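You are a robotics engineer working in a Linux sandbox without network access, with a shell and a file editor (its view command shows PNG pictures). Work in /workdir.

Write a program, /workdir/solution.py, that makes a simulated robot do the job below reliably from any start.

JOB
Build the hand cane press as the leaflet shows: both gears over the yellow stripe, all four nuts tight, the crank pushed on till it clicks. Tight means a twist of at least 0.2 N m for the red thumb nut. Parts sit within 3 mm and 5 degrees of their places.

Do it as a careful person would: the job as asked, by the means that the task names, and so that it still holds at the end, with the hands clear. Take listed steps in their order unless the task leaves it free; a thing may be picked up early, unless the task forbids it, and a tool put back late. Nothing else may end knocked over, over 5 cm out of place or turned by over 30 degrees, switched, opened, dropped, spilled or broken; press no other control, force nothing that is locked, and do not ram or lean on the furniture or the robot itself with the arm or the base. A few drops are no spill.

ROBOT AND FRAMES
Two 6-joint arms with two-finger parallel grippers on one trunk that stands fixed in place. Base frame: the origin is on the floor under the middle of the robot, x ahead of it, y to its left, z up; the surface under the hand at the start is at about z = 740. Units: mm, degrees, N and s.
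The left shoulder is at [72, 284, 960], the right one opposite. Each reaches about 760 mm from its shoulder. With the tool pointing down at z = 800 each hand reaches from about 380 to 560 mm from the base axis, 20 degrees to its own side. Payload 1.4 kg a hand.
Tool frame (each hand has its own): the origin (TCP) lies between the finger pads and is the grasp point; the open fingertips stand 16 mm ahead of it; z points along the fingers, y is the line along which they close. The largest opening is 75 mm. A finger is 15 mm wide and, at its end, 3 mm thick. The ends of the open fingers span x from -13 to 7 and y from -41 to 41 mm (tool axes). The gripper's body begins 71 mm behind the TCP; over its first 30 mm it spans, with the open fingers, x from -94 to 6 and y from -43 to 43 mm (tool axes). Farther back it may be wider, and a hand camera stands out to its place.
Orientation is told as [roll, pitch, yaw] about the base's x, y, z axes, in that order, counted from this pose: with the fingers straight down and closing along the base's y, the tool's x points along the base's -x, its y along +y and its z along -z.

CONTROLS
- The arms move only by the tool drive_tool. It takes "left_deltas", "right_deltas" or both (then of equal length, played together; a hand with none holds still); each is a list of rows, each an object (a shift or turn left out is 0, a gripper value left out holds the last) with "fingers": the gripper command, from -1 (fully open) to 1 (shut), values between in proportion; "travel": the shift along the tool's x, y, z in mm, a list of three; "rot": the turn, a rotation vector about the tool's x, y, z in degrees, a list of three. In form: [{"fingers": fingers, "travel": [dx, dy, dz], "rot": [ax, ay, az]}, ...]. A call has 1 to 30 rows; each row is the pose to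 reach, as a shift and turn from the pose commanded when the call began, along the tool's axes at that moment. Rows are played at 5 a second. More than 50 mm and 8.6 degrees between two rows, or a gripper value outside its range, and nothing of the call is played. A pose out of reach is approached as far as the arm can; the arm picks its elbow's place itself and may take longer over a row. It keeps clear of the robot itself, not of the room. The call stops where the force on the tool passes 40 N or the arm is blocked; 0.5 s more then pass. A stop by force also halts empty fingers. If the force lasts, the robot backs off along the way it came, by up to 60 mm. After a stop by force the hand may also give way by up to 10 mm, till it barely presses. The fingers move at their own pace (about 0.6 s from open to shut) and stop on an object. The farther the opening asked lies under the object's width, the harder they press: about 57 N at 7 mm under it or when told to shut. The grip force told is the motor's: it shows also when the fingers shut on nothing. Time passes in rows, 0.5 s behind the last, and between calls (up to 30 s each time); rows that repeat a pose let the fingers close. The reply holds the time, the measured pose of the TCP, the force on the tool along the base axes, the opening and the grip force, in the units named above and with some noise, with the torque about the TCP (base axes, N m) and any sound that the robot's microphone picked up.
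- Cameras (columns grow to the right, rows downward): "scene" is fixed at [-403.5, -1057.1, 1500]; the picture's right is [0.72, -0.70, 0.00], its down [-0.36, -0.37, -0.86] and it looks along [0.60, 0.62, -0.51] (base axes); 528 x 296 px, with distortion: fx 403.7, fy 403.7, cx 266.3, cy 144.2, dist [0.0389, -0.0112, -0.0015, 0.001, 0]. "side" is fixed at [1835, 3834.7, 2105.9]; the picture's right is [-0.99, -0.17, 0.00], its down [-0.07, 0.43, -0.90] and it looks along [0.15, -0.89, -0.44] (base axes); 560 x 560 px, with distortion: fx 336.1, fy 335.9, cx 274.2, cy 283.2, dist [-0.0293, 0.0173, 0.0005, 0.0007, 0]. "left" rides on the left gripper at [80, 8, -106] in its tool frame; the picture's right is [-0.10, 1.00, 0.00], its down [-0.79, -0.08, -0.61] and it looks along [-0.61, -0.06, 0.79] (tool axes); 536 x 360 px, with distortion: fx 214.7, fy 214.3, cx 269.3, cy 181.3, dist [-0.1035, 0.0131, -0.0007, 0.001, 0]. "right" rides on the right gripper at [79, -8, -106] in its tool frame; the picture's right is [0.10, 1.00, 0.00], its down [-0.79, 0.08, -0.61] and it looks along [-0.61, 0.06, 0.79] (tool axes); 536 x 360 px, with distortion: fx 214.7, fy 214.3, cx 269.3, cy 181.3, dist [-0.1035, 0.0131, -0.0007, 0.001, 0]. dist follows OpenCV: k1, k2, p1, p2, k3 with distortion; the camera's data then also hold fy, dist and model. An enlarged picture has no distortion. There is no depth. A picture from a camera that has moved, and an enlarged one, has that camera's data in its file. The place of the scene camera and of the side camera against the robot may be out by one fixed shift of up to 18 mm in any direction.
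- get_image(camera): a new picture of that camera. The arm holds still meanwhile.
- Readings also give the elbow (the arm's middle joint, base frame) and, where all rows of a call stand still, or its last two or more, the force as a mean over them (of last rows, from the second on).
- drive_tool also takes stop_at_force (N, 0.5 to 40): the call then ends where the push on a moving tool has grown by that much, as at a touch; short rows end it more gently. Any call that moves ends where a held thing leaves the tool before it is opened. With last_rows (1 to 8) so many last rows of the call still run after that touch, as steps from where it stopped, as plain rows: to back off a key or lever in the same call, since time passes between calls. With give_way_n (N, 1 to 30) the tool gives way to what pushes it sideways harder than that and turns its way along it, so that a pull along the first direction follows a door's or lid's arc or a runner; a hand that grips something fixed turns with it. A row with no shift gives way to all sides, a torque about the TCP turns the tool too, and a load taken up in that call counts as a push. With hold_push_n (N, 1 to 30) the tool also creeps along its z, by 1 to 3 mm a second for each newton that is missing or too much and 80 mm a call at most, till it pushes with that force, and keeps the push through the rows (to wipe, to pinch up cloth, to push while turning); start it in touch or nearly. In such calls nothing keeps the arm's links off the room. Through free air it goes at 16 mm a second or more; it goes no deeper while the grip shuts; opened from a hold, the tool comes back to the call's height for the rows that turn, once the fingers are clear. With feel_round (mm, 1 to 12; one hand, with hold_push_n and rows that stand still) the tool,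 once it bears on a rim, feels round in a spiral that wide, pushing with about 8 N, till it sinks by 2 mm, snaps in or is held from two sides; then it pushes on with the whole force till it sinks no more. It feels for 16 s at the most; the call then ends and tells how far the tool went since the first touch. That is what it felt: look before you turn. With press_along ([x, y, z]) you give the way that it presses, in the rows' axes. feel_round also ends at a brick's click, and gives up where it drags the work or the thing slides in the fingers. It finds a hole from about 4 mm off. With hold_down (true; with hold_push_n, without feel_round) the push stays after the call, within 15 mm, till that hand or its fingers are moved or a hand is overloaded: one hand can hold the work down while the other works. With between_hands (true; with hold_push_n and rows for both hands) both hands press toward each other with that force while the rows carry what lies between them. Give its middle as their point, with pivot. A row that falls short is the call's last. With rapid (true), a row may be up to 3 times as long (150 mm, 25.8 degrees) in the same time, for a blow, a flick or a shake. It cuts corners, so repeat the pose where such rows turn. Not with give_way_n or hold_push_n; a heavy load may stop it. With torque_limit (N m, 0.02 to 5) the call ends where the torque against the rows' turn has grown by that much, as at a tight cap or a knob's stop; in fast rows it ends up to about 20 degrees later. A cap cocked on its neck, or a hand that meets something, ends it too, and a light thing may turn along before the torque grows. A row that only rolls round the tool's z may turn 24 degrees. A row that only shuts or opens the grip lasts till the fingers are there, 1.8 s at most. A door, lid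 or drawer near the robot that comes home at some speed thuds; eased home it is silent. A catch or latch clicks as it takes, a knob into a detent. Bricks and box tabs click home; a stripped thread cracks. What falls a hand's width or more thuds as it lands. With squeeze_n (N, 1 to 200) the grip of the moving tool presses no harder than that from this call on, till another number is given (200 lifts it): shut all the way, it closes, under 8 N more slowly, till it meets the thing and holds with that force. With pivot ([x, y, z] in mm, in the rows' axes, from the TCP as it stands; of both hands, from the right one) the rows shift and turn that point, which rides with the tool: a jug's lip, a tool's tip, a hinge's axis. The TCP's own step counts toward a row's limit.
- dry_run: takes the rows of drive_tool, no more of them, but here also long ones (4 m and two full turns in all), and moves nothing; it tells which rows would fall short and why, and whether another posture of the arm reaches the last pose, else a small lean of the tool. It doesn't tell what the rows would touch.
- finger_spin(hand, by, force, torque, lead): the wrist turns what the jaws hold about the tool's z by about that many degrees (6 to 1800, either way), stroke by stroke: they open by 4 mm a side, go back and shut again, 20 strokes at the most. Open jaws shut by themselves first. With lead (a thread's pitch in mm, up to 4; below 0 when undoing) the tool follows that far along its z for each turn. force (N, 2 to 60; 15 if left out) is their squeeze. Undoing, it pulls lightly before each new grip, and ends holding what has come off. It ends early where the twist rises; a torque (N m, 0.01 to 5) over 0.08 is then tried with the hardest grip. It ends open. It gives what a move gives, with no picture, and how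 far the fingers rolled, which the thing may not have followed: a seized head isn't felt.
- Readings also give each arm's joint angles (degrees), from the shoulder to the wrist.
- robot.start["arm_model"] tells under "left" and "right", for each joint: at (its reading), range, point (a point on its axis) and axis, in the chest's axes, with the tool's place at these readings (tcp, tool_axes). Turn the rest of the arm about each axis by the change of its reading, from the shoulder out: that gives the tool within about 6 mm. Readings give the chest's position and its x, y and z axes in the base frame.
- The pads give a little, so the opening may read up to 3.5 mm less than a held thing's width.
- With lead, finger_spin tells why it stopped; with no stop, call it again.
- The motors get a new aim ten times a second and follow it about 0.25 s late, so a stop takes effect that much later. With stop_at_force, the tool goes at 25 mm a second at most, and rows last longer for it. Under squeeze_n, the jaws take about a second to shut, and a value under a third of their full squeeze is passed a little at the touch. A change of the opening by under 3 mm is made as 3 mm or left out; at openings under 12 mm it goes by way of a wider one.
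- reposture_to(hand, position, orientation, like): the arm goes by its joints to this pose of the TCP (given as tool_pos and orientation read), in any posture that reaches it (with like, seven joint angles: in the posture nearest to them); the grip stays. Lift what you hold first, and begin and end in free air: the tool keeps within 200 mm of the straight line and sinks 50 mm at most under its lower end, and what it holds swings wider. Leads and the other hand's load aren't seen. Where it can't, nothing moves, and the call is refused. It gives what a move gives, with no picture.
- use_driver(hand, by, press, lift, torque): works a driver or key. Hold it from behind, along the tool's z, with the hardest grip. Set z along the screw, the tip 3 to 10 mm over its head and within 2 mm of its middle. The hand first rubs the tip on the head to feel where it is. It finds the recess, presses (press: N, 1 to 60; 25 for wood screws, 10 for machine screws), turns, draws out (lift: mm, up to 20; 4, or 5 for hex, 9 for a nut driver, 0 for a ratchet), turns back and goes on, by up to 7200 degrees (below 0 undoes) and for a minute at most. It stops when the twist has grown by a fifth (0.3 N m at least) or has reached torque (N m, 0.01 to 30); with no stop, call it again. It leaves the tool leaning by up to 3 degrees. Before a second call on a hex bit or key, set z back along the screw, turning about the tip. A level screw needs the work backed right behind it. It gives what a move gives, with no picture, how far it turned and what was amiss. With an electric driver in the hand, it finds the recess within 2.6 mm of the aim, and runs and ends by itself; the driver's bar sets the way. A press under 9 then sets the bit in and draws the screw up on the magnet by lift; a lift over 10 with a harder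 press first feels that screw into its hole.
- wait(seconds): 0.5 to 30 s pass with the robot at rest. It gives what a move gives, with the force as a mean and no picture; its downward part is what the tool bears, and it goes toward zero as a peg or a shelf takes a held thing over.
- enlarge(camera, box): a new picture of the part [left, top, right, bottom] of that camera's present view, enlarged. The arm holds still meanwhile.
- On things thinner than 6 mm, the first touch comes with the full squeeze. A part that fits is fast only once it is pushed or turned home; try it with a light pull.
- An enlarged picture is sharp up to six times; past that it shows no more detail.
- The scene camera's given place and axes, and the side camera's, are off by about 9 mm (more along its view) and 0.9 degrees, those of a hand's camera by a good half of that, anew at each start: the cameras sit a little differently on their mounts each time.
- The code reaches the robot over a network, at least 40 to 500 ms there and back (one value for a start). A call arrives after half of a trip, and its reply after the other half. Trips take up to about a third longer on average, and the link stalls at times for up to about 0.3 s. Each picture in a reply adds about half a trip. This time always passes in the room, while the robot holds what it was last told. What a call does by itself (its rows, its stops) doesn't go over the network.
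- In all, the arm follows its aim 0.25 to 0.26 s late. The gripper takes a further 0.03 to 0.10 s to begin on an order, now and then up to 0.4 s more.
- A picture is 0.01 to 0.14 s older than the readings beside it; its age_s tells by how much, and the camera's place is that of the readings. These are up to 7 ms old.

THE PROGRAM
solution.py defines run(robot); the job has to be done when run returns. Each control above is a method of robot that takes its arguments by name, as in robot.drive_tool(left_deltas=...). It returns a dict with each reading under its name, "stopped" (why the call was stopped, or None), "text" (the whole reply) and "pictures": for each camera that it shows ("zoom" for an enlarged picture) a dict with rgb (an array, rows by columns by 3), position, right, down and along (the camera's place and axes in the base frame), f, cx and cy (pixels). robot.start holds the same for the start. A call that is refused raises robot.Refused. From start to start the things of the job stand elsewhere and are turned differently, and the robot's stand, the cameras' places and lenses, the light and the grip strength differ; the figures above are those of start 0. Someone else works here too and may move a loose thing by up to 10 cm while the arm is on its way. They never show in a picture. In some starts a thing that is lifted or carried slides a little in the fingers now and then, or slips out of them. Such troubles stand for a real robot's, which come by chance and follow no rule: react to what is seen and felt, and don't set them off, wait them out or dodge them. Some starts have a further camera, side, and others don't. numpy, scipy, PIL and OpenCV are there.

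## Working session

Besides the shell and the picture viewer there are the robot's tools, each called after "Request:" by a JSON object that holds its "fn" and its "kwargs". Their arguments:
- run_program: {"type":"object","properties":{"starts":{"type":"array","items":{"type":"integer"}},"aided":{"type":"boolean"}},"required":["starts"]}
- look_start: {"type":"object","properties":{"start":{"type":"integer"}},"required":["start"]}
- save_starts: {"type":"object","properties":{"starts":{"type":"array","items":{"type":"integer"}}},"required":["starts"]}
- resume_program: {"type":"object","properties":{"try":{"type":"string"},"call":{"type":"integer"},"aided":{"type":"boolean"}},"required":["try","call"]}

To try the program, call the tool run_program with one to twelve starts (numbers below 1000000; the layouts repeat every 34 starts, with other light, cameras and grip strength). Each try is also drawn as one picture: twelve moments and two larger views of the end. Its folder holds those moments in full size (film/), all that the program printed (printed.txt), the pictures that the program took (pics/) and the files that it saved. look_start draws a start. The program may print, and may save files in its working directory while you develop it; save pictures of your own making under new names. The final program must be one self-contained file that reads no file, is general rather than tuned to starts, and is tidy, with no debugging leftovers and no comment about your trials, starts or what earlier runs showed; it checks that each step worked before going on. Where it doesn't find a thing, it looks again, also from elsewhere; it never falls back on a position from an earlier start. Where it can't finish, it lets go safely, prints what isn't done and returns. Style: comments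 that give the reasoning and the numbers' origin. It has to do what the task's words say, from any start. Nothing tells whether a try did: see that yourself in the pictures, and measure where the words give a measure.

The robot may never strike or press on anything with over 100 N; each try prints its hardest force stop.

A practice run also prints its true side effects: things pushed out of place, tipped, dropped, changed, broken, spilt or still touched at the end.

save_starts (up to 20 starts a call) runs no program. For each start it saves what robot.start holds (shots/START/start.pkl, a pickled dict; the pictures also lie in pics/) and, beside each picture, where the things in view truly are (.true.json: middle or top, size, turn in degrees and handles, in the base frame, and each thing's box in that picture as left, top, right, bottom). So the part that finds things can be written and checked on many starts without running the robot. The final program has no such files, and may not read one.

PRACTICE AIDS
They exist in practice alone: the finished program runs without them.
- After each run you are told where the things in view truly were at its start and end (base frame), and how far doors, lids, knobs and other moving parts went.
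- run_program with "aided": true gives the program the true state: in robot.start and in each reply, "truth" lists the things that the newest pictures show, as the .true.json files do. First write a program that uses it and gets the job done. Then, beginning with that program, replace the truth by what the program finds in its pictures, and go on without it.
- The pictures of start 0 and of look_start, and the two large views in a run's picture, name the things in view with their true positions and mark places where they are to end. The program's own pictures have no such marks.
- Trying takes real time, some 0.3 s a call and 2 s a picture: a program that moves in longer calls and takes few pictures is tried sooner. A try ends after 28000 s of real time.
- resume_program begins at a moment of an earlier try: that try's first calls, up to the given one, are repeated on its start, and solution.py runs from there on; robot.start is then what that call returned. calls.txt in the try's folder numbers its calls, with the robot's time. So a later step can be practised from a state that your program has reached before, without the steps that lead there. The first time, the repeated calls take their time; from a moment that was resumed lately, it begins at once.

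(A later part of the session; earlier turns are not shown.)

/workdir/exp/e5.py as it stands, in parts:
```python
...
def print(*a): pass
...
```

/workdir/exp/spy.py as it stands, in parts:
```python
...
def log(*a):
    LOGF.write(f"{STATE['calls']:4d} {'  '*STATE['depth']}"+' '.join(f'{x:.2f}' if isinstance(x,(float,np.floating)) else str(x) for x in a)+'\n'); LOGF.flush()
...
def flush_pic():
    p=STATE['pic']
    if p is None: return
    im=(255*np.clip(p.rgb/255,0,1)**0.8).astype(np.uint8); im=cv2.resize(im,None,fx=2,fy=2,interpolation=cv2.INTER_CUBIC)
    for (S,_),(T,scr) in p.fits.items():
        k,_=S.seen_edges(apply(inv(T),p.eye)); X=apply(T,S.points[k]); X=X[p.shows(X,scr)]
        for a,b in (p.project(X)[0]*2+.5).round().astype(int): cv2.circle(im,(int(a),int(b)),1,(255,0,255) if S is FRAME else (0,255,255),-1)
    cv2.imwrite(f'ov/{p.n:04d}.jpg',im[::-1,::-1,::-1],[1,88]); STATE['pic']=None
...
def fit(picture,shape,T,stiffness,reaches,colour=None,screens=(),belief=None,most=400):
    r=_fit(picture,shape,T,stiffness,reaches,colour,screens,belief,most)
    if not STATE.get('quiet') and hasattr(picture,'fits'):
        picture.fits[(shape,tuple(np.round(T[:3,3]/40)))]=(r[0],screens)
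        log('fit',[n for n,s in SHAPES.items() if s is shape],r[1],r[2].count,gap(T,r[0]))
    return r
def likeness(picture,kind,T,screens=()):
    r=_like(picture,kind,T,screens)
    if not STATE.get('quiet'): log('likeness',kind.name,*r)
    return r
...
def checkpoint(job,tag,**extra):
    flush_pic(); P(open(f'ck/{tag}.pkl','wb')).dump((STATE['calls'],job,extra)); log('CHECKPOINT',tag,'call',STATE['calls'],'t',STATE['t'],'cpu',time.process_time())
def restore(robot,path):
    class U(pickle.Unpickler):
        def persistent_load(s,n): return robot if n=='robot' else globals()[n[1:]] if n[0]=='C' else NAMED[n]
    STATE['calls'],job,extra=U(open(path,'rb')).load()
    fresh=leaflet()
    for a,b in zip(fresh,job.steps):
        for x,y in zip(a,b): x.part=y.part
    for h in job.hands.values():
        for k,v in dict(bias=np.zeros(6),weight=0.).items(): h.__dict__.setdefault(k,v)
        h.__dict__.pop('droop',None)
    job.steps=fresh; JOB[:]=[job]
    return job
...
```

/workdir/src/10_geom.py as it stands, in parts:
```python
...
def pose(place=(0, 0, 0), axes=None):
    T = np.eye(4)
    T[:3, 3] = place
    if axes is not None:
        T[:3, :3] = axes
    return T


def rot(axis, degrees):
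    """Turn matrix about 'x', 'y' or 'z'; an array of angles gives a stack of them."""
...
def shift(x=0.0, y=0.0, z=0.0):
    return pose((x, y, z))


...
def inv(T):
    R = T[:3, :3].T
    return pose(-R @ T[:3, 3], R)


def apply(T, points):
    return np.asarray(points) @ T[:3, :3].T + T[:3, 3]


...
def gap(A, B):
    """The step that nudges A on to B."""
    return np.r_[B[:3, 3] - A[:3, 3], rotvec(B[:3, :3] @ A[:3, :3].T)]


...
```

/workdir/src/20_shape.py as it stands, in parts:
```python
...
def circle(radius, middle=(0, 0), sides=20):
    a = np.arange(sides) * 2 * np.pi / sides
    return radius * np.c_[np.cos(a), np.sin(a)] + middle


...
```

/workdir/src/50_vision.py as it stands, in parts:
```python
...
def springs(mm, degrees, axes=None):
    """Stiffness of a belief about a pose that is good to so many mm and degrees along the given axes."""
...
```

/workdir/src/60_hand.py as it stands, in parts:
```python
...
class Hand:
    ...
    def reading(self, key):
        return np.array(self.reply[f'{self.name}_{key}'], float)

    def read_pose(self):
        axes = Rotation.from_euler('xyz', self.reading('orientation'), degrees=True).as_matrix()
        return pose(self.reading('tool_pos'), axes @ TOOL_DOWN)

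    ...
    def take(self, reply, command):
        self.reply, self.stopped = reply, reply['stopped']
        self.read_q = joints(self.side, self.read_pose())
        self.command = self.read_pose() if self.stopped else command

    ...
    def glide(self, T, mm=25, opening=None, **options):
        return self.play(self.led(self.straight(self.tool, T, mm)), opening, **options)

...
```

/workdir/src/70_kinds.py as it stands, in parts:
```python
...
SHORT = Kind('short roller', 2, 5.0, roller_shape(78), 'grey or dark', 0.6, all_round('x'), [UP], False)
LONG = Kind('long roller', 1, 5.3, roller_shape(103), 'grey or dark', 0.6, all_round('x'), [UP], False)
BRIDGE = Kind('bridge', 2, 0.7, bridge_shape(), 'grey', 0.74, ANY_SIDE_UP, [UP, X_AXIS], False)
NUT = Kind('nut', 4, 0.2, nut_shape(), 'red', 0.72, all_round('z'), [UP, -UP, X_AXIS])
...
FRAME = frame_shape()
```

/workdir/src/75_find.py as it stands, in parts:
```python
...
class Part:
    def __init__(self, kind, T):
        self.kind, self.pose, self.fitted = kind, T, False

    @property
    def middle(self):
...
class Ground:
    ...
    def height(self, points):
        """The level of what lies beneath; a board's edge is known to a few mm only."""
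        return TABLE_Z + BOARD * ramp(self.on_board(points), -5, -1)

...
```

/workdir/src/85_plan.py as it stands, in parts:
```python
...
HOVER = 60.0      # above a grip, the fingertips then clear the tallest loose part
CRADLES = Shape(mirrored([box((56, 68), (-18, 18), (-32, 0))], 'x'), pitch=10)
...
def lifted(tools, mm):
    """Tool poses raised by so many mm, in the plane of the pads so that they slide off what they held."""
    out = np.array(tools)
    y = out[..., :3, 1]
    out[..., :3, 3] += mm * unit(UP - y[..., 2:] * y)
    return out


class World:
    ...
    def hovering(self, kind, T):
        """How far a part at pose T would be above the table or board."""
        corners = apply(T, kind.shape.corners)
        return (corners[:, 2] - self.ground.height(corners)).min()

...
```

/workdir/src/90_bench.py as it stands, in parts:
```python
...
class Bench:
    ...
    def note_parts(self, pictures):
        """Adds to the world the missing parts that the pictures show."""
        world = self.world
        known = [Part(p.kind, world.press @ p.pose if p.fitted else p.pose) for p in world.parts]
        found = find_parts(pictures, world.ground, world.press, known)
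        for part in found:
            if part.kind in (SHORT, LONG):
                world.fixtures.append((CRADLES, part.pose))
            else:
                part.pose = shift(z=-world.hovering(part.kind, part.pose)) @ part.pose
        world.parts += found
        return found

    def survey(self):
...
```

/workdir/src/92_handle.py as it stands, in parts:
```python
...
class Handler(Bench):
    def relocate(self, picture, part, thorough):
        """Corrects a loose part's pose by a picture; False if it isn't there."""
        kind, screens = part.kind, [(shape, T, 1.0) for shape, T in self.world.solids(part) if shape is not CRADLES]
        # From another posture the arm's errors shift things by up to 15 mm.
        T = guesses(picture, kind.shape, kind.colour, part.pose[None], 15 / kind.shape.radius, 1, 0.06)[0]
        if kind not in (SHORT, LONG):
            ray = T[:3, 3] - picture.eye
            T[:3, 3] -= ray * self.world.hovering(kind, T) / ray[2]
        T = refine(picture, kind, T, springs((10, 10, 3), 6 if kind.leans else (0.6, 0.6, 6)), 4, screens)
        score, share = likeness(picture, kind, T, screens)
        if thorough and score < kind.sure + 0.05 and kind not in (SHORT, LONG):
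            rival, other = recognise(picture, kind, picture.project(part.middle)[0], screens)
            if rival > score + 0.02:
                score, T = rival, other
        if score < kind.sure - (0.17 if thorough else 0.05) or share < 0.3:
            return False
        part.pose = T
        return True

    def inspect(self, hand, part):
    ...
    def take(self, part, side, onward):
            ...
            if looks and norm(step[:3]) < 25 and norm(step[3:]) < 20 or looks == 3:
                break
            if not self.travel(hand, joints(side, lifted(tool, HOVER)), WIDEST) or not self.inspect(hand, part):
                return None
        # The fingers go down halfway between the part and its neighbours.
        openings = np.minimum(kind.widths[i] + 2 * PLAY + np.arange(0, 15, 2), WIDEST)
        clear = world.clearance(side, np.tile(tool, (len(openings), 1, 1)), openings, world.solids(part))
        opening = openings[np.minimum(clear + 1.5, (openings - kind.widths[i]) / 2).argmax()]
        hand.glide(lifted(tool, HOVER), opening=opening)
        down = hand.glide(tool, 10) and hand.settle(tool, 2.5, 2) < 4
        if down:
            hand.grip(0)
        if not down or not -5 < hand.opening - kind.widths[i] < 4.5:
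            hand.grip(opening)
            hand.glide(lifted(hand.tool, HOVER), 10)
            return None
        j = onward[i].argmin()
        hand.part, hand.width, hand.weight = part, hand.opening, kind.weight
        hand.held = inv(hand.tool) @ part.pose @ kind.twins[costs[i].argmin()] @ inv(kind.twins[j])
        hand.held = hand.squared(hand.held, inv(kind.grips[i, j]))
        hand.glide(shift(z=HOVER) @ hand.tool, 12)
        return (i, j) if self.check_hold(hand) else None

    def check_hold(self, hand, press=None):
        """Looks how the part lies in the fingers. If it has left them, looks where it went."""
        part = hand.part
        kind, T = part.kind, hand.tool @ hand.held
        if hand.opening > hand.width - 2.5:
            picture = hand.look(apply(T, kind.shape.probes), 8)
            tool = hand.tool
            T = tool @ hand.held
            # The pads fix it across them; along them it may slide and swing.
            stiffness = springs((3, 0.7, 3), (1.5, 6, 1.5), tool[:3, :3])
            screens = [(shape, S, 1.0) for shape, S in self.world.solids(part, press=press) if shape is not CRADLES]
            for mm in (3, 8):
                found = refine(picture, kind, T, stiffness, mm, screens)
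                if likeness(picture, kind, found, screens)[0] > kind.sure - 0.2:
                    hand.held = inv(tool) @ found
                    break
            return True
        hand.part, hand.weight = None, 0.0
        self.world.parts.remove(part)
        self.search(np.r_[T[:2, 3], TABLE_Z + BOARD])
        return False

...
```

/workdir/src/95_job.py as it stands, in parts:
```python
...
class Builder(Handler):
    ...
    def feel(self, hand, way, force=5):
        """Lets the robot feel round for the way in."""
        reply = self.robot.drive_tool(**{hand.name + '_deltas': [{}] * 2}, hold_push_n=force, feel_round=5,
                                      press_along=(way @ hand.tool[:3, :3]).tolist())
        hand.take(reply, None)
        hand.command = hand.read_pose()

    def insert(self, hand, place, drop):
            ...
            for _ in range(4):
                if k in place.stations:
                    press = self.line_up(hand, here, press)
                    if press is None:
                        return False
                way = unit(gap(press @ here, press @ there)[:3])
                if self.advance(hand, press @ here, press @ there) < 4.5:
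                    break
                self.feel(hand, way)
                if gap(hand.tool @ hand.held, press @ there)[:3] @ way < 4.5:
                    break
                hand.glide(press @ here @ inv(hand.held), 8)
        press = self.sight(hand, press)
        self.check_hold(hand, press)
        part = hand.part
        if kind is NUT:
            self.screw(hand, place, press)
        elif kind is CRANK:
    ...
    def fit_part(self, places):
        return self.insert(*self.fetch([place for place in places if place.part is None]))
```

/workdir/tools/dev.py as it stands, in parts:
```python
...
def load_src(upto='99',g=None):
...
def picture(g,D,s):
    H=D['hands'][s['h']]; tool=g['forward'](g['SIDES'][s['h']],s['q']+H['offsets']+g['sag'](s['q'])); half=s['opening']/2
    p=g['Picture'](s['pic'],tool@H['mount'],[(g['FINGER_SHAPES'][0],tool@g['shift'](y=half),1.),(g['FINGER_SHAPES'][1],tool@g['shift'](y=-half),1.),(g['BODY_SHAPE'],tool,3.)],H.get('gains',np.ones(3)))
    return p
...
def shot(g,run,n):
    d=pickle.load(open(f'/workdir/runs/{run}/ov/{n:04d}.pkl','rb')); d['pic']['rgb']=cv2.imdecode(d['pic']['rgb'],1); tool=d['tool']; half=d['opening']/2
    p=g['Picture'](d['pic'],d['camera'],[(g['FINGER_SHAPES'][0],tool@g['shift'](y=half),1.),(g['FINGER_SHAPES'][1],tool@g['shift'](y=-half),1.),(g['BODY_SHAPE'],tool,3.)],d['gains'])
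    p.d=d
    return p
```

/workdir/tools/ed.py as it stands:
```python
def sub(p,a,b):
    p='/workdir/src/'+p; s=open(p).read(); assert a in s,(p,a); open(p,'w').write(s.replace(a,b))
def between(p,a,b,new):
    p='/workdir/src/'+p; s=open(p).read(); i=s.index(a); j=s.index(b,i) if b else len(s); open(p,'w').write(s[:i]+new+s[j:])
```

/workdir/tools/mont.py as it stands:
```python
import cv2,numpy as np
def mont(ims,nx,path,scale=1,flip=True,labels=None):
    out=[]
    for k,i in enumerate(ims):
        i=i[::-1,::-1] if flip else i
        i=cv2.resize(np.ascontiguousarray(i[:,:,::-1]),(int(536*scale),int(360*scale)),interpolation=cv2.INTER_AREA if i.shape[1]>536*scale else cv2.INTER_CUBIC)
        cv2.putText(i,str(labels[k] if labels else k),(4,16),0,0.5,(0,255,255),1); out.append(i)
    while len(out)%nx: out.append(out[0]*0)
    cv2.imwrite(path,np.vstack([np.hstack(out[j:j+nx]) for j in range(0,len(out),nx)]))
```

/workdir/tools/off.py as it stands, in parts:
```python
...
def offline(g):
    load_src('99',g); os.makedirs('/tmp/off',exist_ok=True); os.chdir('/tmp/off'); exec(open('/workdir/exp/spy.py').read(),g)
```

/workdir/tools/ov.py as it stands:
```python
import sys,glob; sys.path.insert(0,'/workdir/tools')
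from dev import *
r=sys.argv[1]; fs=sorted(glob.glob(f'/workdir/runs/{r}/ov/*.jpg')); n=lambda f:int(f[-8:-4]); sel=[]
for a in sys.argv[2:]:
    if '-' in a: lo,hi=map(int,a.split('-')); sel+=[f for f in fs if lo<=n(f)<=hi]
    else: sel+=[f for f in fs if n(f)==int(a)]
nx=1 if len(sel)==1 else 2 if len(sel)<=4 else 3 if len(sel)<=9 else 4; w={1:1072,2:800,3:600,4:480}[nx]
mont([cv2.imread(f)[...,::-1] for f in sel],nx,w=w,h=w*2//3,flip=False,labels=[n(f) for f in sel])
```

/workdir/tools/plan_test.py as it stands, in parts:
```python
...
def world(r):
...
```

```bash
cd /workdir; grep -v -e likeness -e '> None' runs/019_start2/log.txt | cut -c1-330 | head -64; head -5 runs/020_start2/log.txt | cut -c1-200; sed -n '110,116p;457,461p' runs/020_start2/calls.txt; sed -n '110,116p' runs/016_start2/calls.txt
```

```text
 112 fit_part (bridge>[ 64.    0.  160.5],bridge>[-64.    0.  160.5])
 112   fetch (bridge>[ 64.    0.  160.5],bridge>[-64.    0.  160.5])
 112     take bridge@[ 666.  -157.8  755. ] -1 .
 113       right arch [15.1 60.9 54.  26.1  9.7 11.7] miss [ 1.2 -4.7  1.2 -0.1 -0.3 -0.2] dq [-0.42, -0.3, 0.43, -0.39, 0.02, -0.32]
 113       inspect right bridge@[ 666.  -157.8  755. ]
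 114         fit ['crank'] 0.64 379 [ 2.7  1.  -1.8 -0.4  1.9 -0.5]
 114         fit ['bridge'] 0.60 231 [ 6.8  3.7 -3.8 -0.  -0.6 -1.3]
 115         fit ['bridge'] 0.86 192 [ 7.1  0.1 -4.4 -0.2 -0.  -0.5]
 115       inspect -> True
 115     take bridge@[666.  -82.9 755. ] -1 .
 116       right arch [23.  65.1 45.6 31.6 14.6 18. ] miss [-2.3  3.   4.4  0.  -0.4  0.2] dq [0.38, -1.13, 1.37, -0.57, 0.18, 0.07]
 116       inspect right bridge@[666.  -82.9 755. ]
 117         fit ['white block'] 0.74 164 [ 1.8 -0.8 -4.3 -0.9  0.7 -0.5]
 117         fit ['bridge'] 0.79 248 [ 7.4 -4.9 -4.3 -0.3 -0.2  0. ]
 118         fit ['bridge'] 0.84 92 [ 3.3 -1.4 -3.9 -0.   0.3 -0.6]
 118         recognise bridge 0.36
 118       inspect -> True
 118     move bridge@[ 659.4 -163.4  750.5] .
 118     move -> False
 118     move bridge@[658.1 -87.2 750.9] .
 118     move -> False
 118 UNFINISHED no bridge could be taken up
 118 CHECKPOINT s7_0 call 118 t 176.70 cpu 2.07
 118 fit_part (bridge>[ 64.    0.  160.5],bridge>[-64.    0.  160.5])
 118   fetch (bridge>[ 64.    0.  160.5],bridge>[-64.    0.  160.5])
 118     move bridge@[ 659.4 -163.4  750.5] .
 118     move -> False
 118     move bridge@[658.1 -87.2 750.9] .
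 118     move -> False
 118 UNFINISHED no bridge could be taken up
 118 CHECKPOINT s7_1 call 118 t 176.70 cpu 2.79
 118 fit_part (nut>[ 64.   30.  175.5],nut>[-64.   30.  175.5],nut>[ 64.  -30.  175.5],nut>[-64.  -30.  175.5])
 118   fetch (nut>[ 64.   30.  175.5],nut>[-64.   30.  175.5],nut>[ 64.  -30.  175.5],nut>[-64.  -30.  175.5])
 118     take nut@[ 432.1 -303.6  754.5] -1 .
 119       right arch [-13.1  41.5  88.8  61.  -11.8  91.3] miss [-1.7  2.4 -1.4 -0.4  0.3  0.3] dq [0.45, -0.16, 0.52, -0.26, 0.36, 0.28]
 119       inspect right nut@[ 432.1 -303.6  754.5]
 120         fit ['nut'] 0.63 104 [ 0.3  0.   3.2 -5.4  1.8 -1.1]
 121         fit ['nut'] 0.79 165 [-0.1  1.   2.1 -0.6  3.9 -0.4]
 121       inspect -> True
 122       right glide [ 449.2 -309.5  825.2] miss [-1.3  1.6 -0.7 -0.4  0.1 -0.4] F [-6.1  1.1  0.3] open 43.00
 123       right glide [ 434.  -305.4  767.3] miss [-1.1  1.8 -1.  -0.   0.1  0.3] F [0.  0.1 3.1] open 43.00
 123       right settle [ 434.  -305.4  767.3] miss [-1.1  1.8 -1.  -0.   0.1  0.3] F [0.  0.1 3.1] open 43.00
 124       right grip 0 -> 25.60 58.1 moved [-0.3  0.  -0.4  0.1 -0.1  0.1]
 125       right glide [ 432.6 -303.6  825.9] miss [-0.4 -0.7  0.8 -0.1  0.  -0.3] F [ 1.7 -0.9 -3.3] open 25.60
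 125       check_hold right
 126         fit ['nut'] 0.71 135 [ 0.   2.1 -2.   0.6 -0.2 -0.6]
 126       check_hold -> True
 126     take -> (89,13)
 126   fetch -> (right,nut>[ 64.  -30.  175.5],0.00)
 126   insert right nut>[ 64.  -30.  175.5] 0.00
 127     right arch [ 36.8  40.3  54.7  72.9 -28.5 -66.5] miss [-4.4 -2.4 -4.4 -0.6  0.7  0.1] dq [0.11, -0.51, 1.73, -0.29, 0.06, 0.02]
 128     right glide [412.3  18.5 945. ] miss [-0.5 -1.2 -1.9 -0.2  0.  -0.1] F [6.2 3.6 3.6] open 25.60
 128     line_up right T[ 64.  -30.  194.5] T[440.1  86.7 740. ]
 128       sight right T[440.1  86.7 740. ]
 129         fit ['frame'] 0.67 612 [-1.   2.2  0.9  0.6  0.5 -0. ]
 129       sight -> T[439.1  88.9 740.9]
 129       check_hold right T[439.1  88.9 740.9]
 130         fit ['nut'] 0.49 135 [-0.  -0.1  0.  -0.4 -0.  -0.1]
 130         fit ['nut'] 0.48 133 [ 0.1 -0.2  0.1 -0.4 -0.1 -0.1]
 130       check_hold -> True
 131       right settle [412.9  18.8 945.4] miss [-0.3 -0.1 -0.5 -0.1 -0.2  0. ] F [5.2 3.1 1.1] open 25.60
 131     line_up -> T[439.1  88.9 740.9]
 131     advance right T[411.8  22.5 935. ] T[411.8  22.6 927. ]
 132       right jog [412.9  18.9 937.4] miss [ 0.3  1.4  5.2  0.3 -0.4  0.2] F [-1.3  0.   1.6]
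 459 fit_part (white block>[64.   0.  99.5],white block>[-64.    0.   99.5])
 459   fetch (white block>[64.   0.  99.5],white block>[-64.    0.   99.5])
 459     take white block@[ 549.3 -250.1  774.1] -1 .
 460       !! drive_tool None left hand out of reach, approached as far as the arm can: row 1 (row 1: joint 4 at its end (1 is at the shoulder); short by 27.0 mm and 7.0 degrees) | stops so far: 3, th
 460       left arch [20. -8. 92. 78.  0.  0.] miss [-189.3 -439.1   95.8    1.7  -23.9 -144.2] dq [-103.28, 19.01, -40.57, 8.89, 7.89, 42.7]
110 169.4 s enlarge
111 171.7 s drive_tool
112 171.9 s enlarge
113 176.3 s drive_tool
114 178.6 s drive_tool
115 178.8 s enlarge
116 179.2 s enlarge
457 561.6 s drive_tool
458 564.3 s drive_tool
459 564.5 s enlarge
460 566.6 s drive_tool
461 569.5 s drive_tool
110 169.4 s enlarge
111 171.7 s drive_tool
112 171.9 s enlarge
113 176.3 s drive_tool
114 178.6 s drive_tool
115 178.8 s enlarge
116 179.2 s enlarge
```

```bash
cd /workdir; grep -v -e likeness -e '> None' runs/019_start2/log.txt | cut -c1-900 | sed -n '65,70p'; python3 tools/ov.py 019_start2 121 126 129 130
```

```text
 132     advance -> 5.20
 132     feel right [-0.  0. -1.]
 133       !! drive_tool None the right tool went since the first touch: [1.2, 1.4, -0.4]
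 133 Traceback (most recent call last):
  File "solution.py", line 2200, in run
    try: f(Spy(robot))
```

View /workdir/view/a.png

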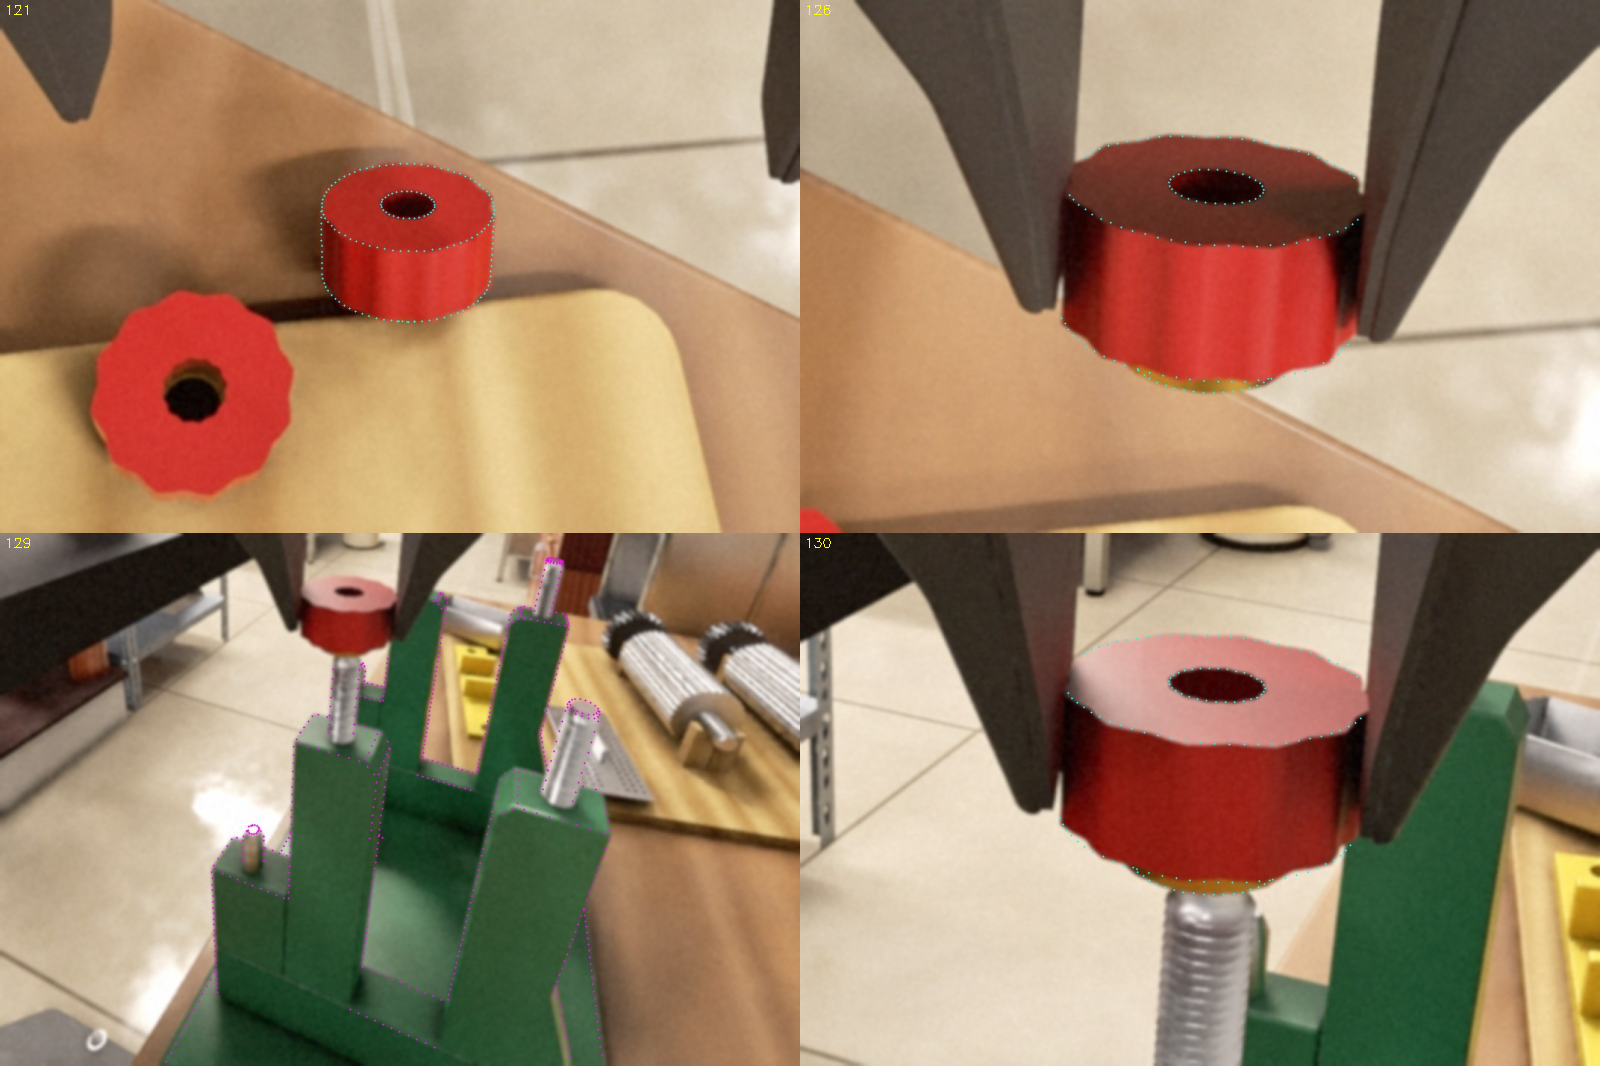

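```bash
cd /workdir; cat > /tmp/d.py <<'E'
import sys; sys.path.insert(0,'/workdir/tools')
from dev import *
load_src('75',globals())
p=shot(globals(),'019_start2',129); T0=p.d['press']; print(p.size,p.f)
scr=[(NUT.shape,p.d['tool']@p.d['held'],1.5)]
for K,re in ((springs(5,.8),(14,9,6,4,3)),(springs(5,.8),(14,14,9,9,6,6,4,4,3,3)),(springs(10,3),(20,14,14,9,9,6,6,4,4,3,3))):
    T,s,e=fit(p,FRAME,T0,K,re,'green',scr,most=700); print(s,gap(T0,T),apply(T,(64,-30,181))-apply(T0,(64,-30,181)))
im=cv2.resize((255*np.clip(p.rgb/255,0,1)**.7).astype(np.uint8),None,fx=3,fy=3,interpolation=cv2.INTER_CUBIC)
for (a,b),m in zip((e.u*3+1).round().astype(int),e.met): cv2.circle(im,(int(a),int(b)),2,(255,0,255) if m>.4 else (255,255,0),-1)
cv2.imwrite('view/a.png',im[::-1,::-1,::-1])
E
python3 /tmp/d.py
```

```text
[536 357] 331.4
0.6662266779365473 [-1.01  2.24  0.86  0.56  0.45 -0.03] [0.4  0.5  0.45]
0.6682586205494545 [-1.02  2.24  0.86  0.56  0.46 -0.02] [0.4  0.49 0.45]
0.6670362990168784 [-1.04  2.27  0.87  0.57  0.47 -0.02] [0.42 0.48 0.45]
```

View /workdir/view/a.png

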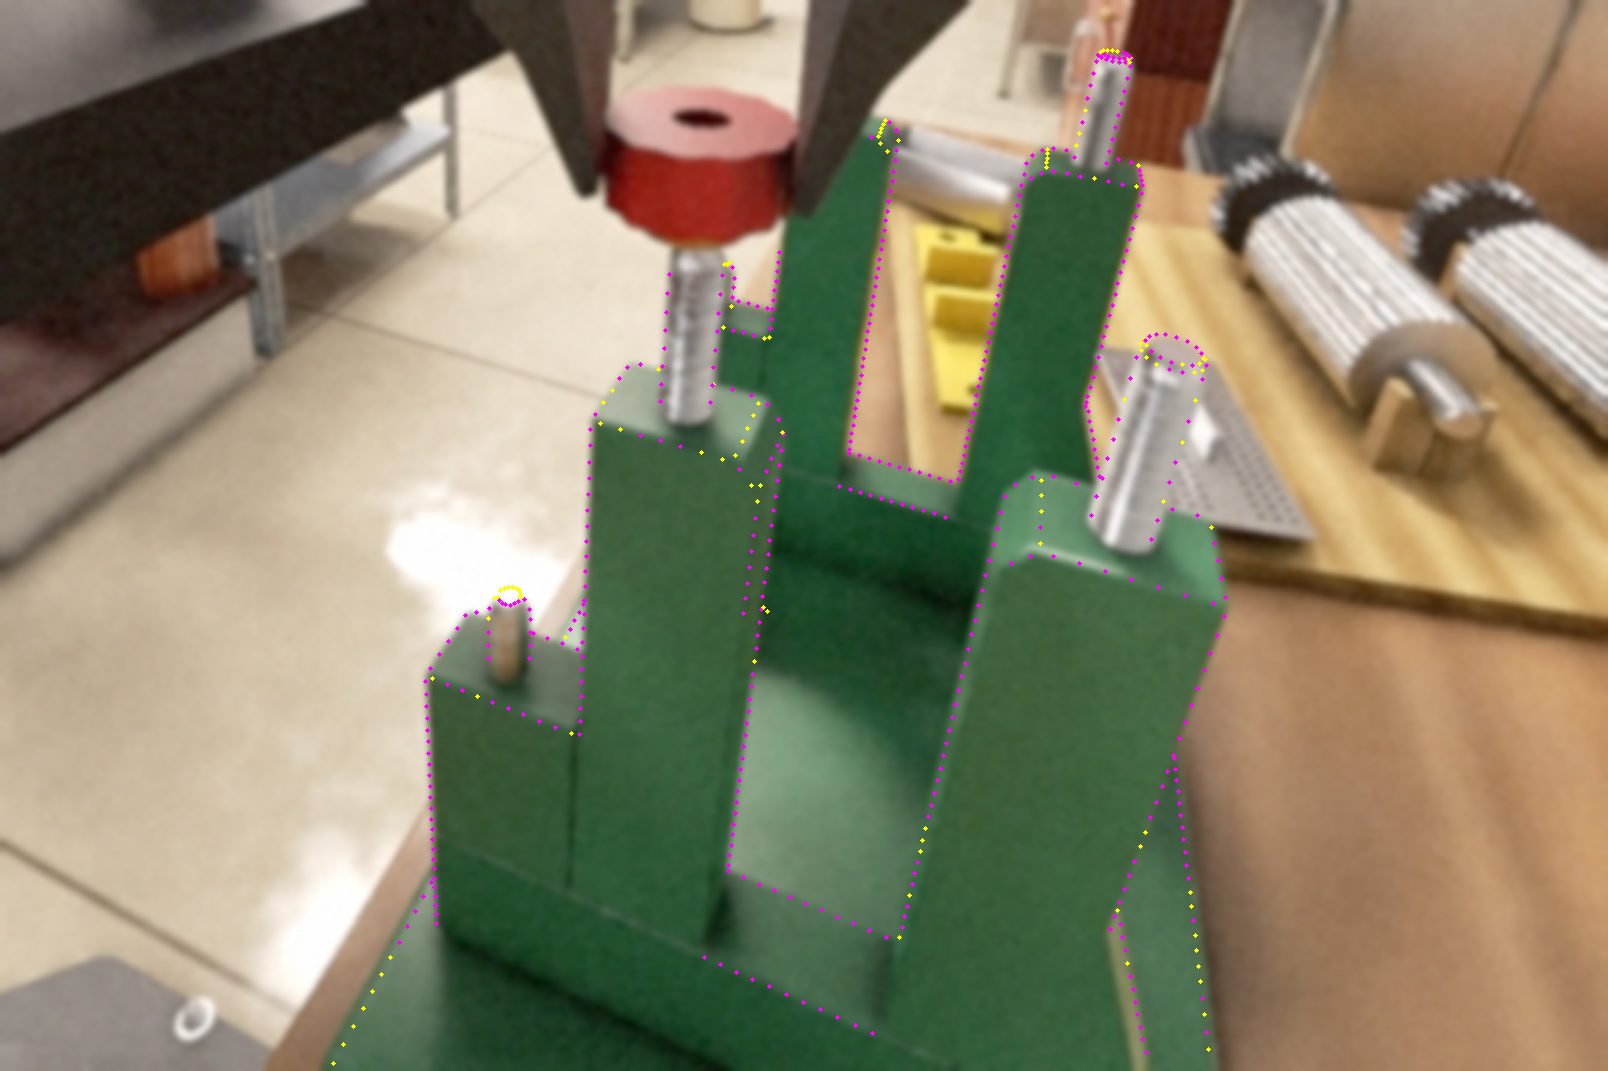

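```bash
cd /workdir; python3 - <<'E'
import sys; sys.path.insert(0,'tools')
from ed import *
sub('85_plan.py','''        """How far a part at pose T would be above the table or board."""
        corners = apply(T, kind.shape.corners)
        return (corners[:, 2] - self.ground.height(corners)).min()''','''        """How far a part at pose T would be above its rest on the table, a board or (5 mm higher) cradles."""
        corners = apply(T, kind.shape.corners)
        return (corners[:, 2] - self.ground.height(corners)).min() - 5 * (kind in (SHORT, LONG))''')
sub('90_bench.py','''            if part.kind in (SHORT, LONG):
                world.fixtures.append((CRADLES, part.pose))
            else:
                part.pose = shift(z=-world.hovering(part.kind, part.pose)) @ part.pose
''','''            part.pose = shift(z=-world.hovering(part.kind, part.pose)) @ part.pose
            if part.kind in (SHORT, LONG):
                world.fixtures.append((CRADLES, part.pose))
''')
sub('92_handle.py','''        if kind not in (SHORT, LONG):
            ray = T[:3, 3] - picture.eye
            T[:3, 3] -= ray * self.world.hovering(kind, T) / ray[2]
''','''        ray = T[:3, 3] - picture.eye
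        T[:3, 3] -= ray * self.world.hovering(kind, T) / ray[2]
''')
sub('92_handle.py','''        part.pose = T
        return True
''','''        part.rise = self.world.hovering(kind, T)
        part.pose = shift(z=-part.rise) @ T
        return True
''')
sub('75_find.py','''        self.kind, self.pose, self.fitted = kind, T, False
''','''        self.kind, self.pose, self.fitted = kind, T, False
        self.rise = 0.0      # how much higher than that it showed in the last close look, by the arm's errors
''')
sub('92_handle.py','''        hand.glide(lifted(tool, HOVER), opening=opening)
''','''        tool, seen = shift(z=part.rise) @ tool, shift(z=part.rise) @ part.pose
        hand.glide(lifted(tool, HOVER), opening=opening)
''')
sub('92_handle.py',"inv(hand.tool) @ part.pose @ kind.twins[costs[i].argmin()]","inv(hand.tool) @ seen @ kind.twins[costs[i].argmin()]")
sub('92_handle.py','''                if likeness(picture, kind, found, screens)[0] > kind.sure - 0.2:''','''                if likeness(picture, kind, found, screens)[0] > 0.4:      # glare may spoil the colour''')
sub('60_hand.py',"self.command = self.read_pose() if self.stopped else command","self.command = self.read_pose() if self.stopped or command is None else command")
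sub('95_job.py','''        hand.take(reply, None)
        hand.command = hand.read_pose()
''','''        before = hand.tool
        hand.take(reply, None)
        log('felt', gap(before, hand.tool), hand.reading('contact_force'), reply['time'])
        self.check_hold(hand)
        before = hand.tool
        hand.take(self.robot.drive_tool(**{hand.name + '_deltas': [{}] * 3}), hand.command)
        log('rest', gap(before, hand.tool), hand.reading('contact_force'))
''')
sub('95_job.py','''                self.feel(hand, way)
''','''                if kind is NUT: break
                self.feel(hand, way)
''')
E
sed -i 's/cv2.circle(im,(int(a),int(b)),1,(255,0,255) if S is FRAME/cv2.circle(im,(int(a),int(b)),1,(255,0,255) if S is FRAME/; s/\*2+.5).round()/*2+.5).round()/' exp/spy.py
python3 - <<'E'
s=open('/workdir/exp/spy.py').read()
s=s.replace("    job.steps=fresh;","    for p in job.world.parts: p.__dict__.setdefault('rise',0.)\n    job.steps=fresh;").replace("dict(bias=np.zeros(6),weight=0.)","dict(bias=np.zeros(6),weight=0.,push=np.zeros(3))")
open('/workdir/exp/spy.py','w').write(s)
E
cat > exp/r4.py <<'E'
@guarded
def run(robot):
    job=restore(robot,'/workdir/runs/015_start2/ck/near.pkl'); todo=[7,7,8,9]
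    for p in job.world.parts:
        if p.kind is BRIDGE: p.pose=pose((666,p.pose[1,3],755),rot('z',90))
    for m,n in enumerate(todo):
        try: job.fit_part(job.steps[n])
        except Unfinished as e: log('UNFINISHED',e)
        checkpoint(job,f's{n}_{m}')
E
tools/build.sh 99 exp/spy.py exp/r4.py
```

```text
(no output)
```

Request:
{"fn": "resume_program", "kwargs": {"try": "015_start2", "call": 112}}

```text
start 2: the program ran to its end; ended at 611 s after 170 calls; force stops 0; side effects: none; picture: runs/021_start2/film.png
truly, at the start (base frame, mm): short-shafted roller middle [599.0, 357.0, 780.0], turned -115.0 degrees; hand press frame middle [613.0, 90.0, 831.0], turned -90.0 degrees; long-shafted roller middle [690.0, 363.0, 780.0], turned -117.0 degrees; juice pan middle [428.0, 442.0, 761.0], turned 150.0 degrees; pulp strainer middle [536.0, 264.0, 758.0], turned -78.0 degrees; feed plate middle [447.0, 317.0, 760.0], turned -78.0 degrees; brass bearing block middle [509.0, -67.0, 762.0], turned -2.0 degrees; white spacer block middle [581.0, -80.0, 775.0], turned -90.0 degrees; black top block middle [412.0, -72.0, 761.0], turned 46.0 degrees; clamp bridge middle [664.0, -80.0, 755.0], turned -90.0 degrees; brass bearing block middle [506.0, -155.0, 762.0], turned -90.0 degrees; white spacer block middle [555.0, -246.0, 775.0], turned 122.0 degrees; black top block middle [431.0, -155.0, 761.0], turned -90.0 degrees; clamp bridge middle [664.0, -155.0, 755.0], turned -90.0 degrees; red thumb nut middle [431.0, -217.0, 756.0], turned -90.0 degrees; red thumb nut middle [438.0, -298.0, 751.0], turned 145.0 degrees
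truly, at the end (base frame, mm): short-shafted roller middle [599.0, 357.0, 780.0], turned -156.0 degrees; hand press frame middle [441.0, 89.0, 831.0], turned -89.0 degrees; long-shafted roller middle [690.0, 364.0, 780.0], turned -133.0 degrees; juice pan middle [428.0, 443.0, 761.0], turned 150.0 degrees; pulp strainer middle [536.0, 264.0, 758.0], turned -78.0 degrees; feed plate middle [382.0, 88.0, 840.0], turned -89.0 degrees; brass bearing block middle [509.0, -67.0, 762.0], turned -2.0 degrees; white spacer block middle [581.0, -80.0, 775.0], turned -90.0 degrees; black top block middle [412.0, -72.0, 761.0], turned 46.0 degrees; clamp bridge middle [664.0, -80.0, 755.0], turned -90.0 degrees; brass bearing block middle [506.0, -155.0, 762.0], turned -90.0 degrees; white spacer block middle [555.0, -246.0, 775.0], turned 122.0 degrees; black top block middle [431.0, -155.0, 761.0], turned -90.0 degrees; clamp bridge middle [443.0, 25.0, 901.0], turned -91.0 degrees; red thumb nut middle [431.0, -217.0, 756.0], turned -90.0 degrees; red thumb nut middle [410.0, -30.0, 750.0], turned -136.0 degrees
```

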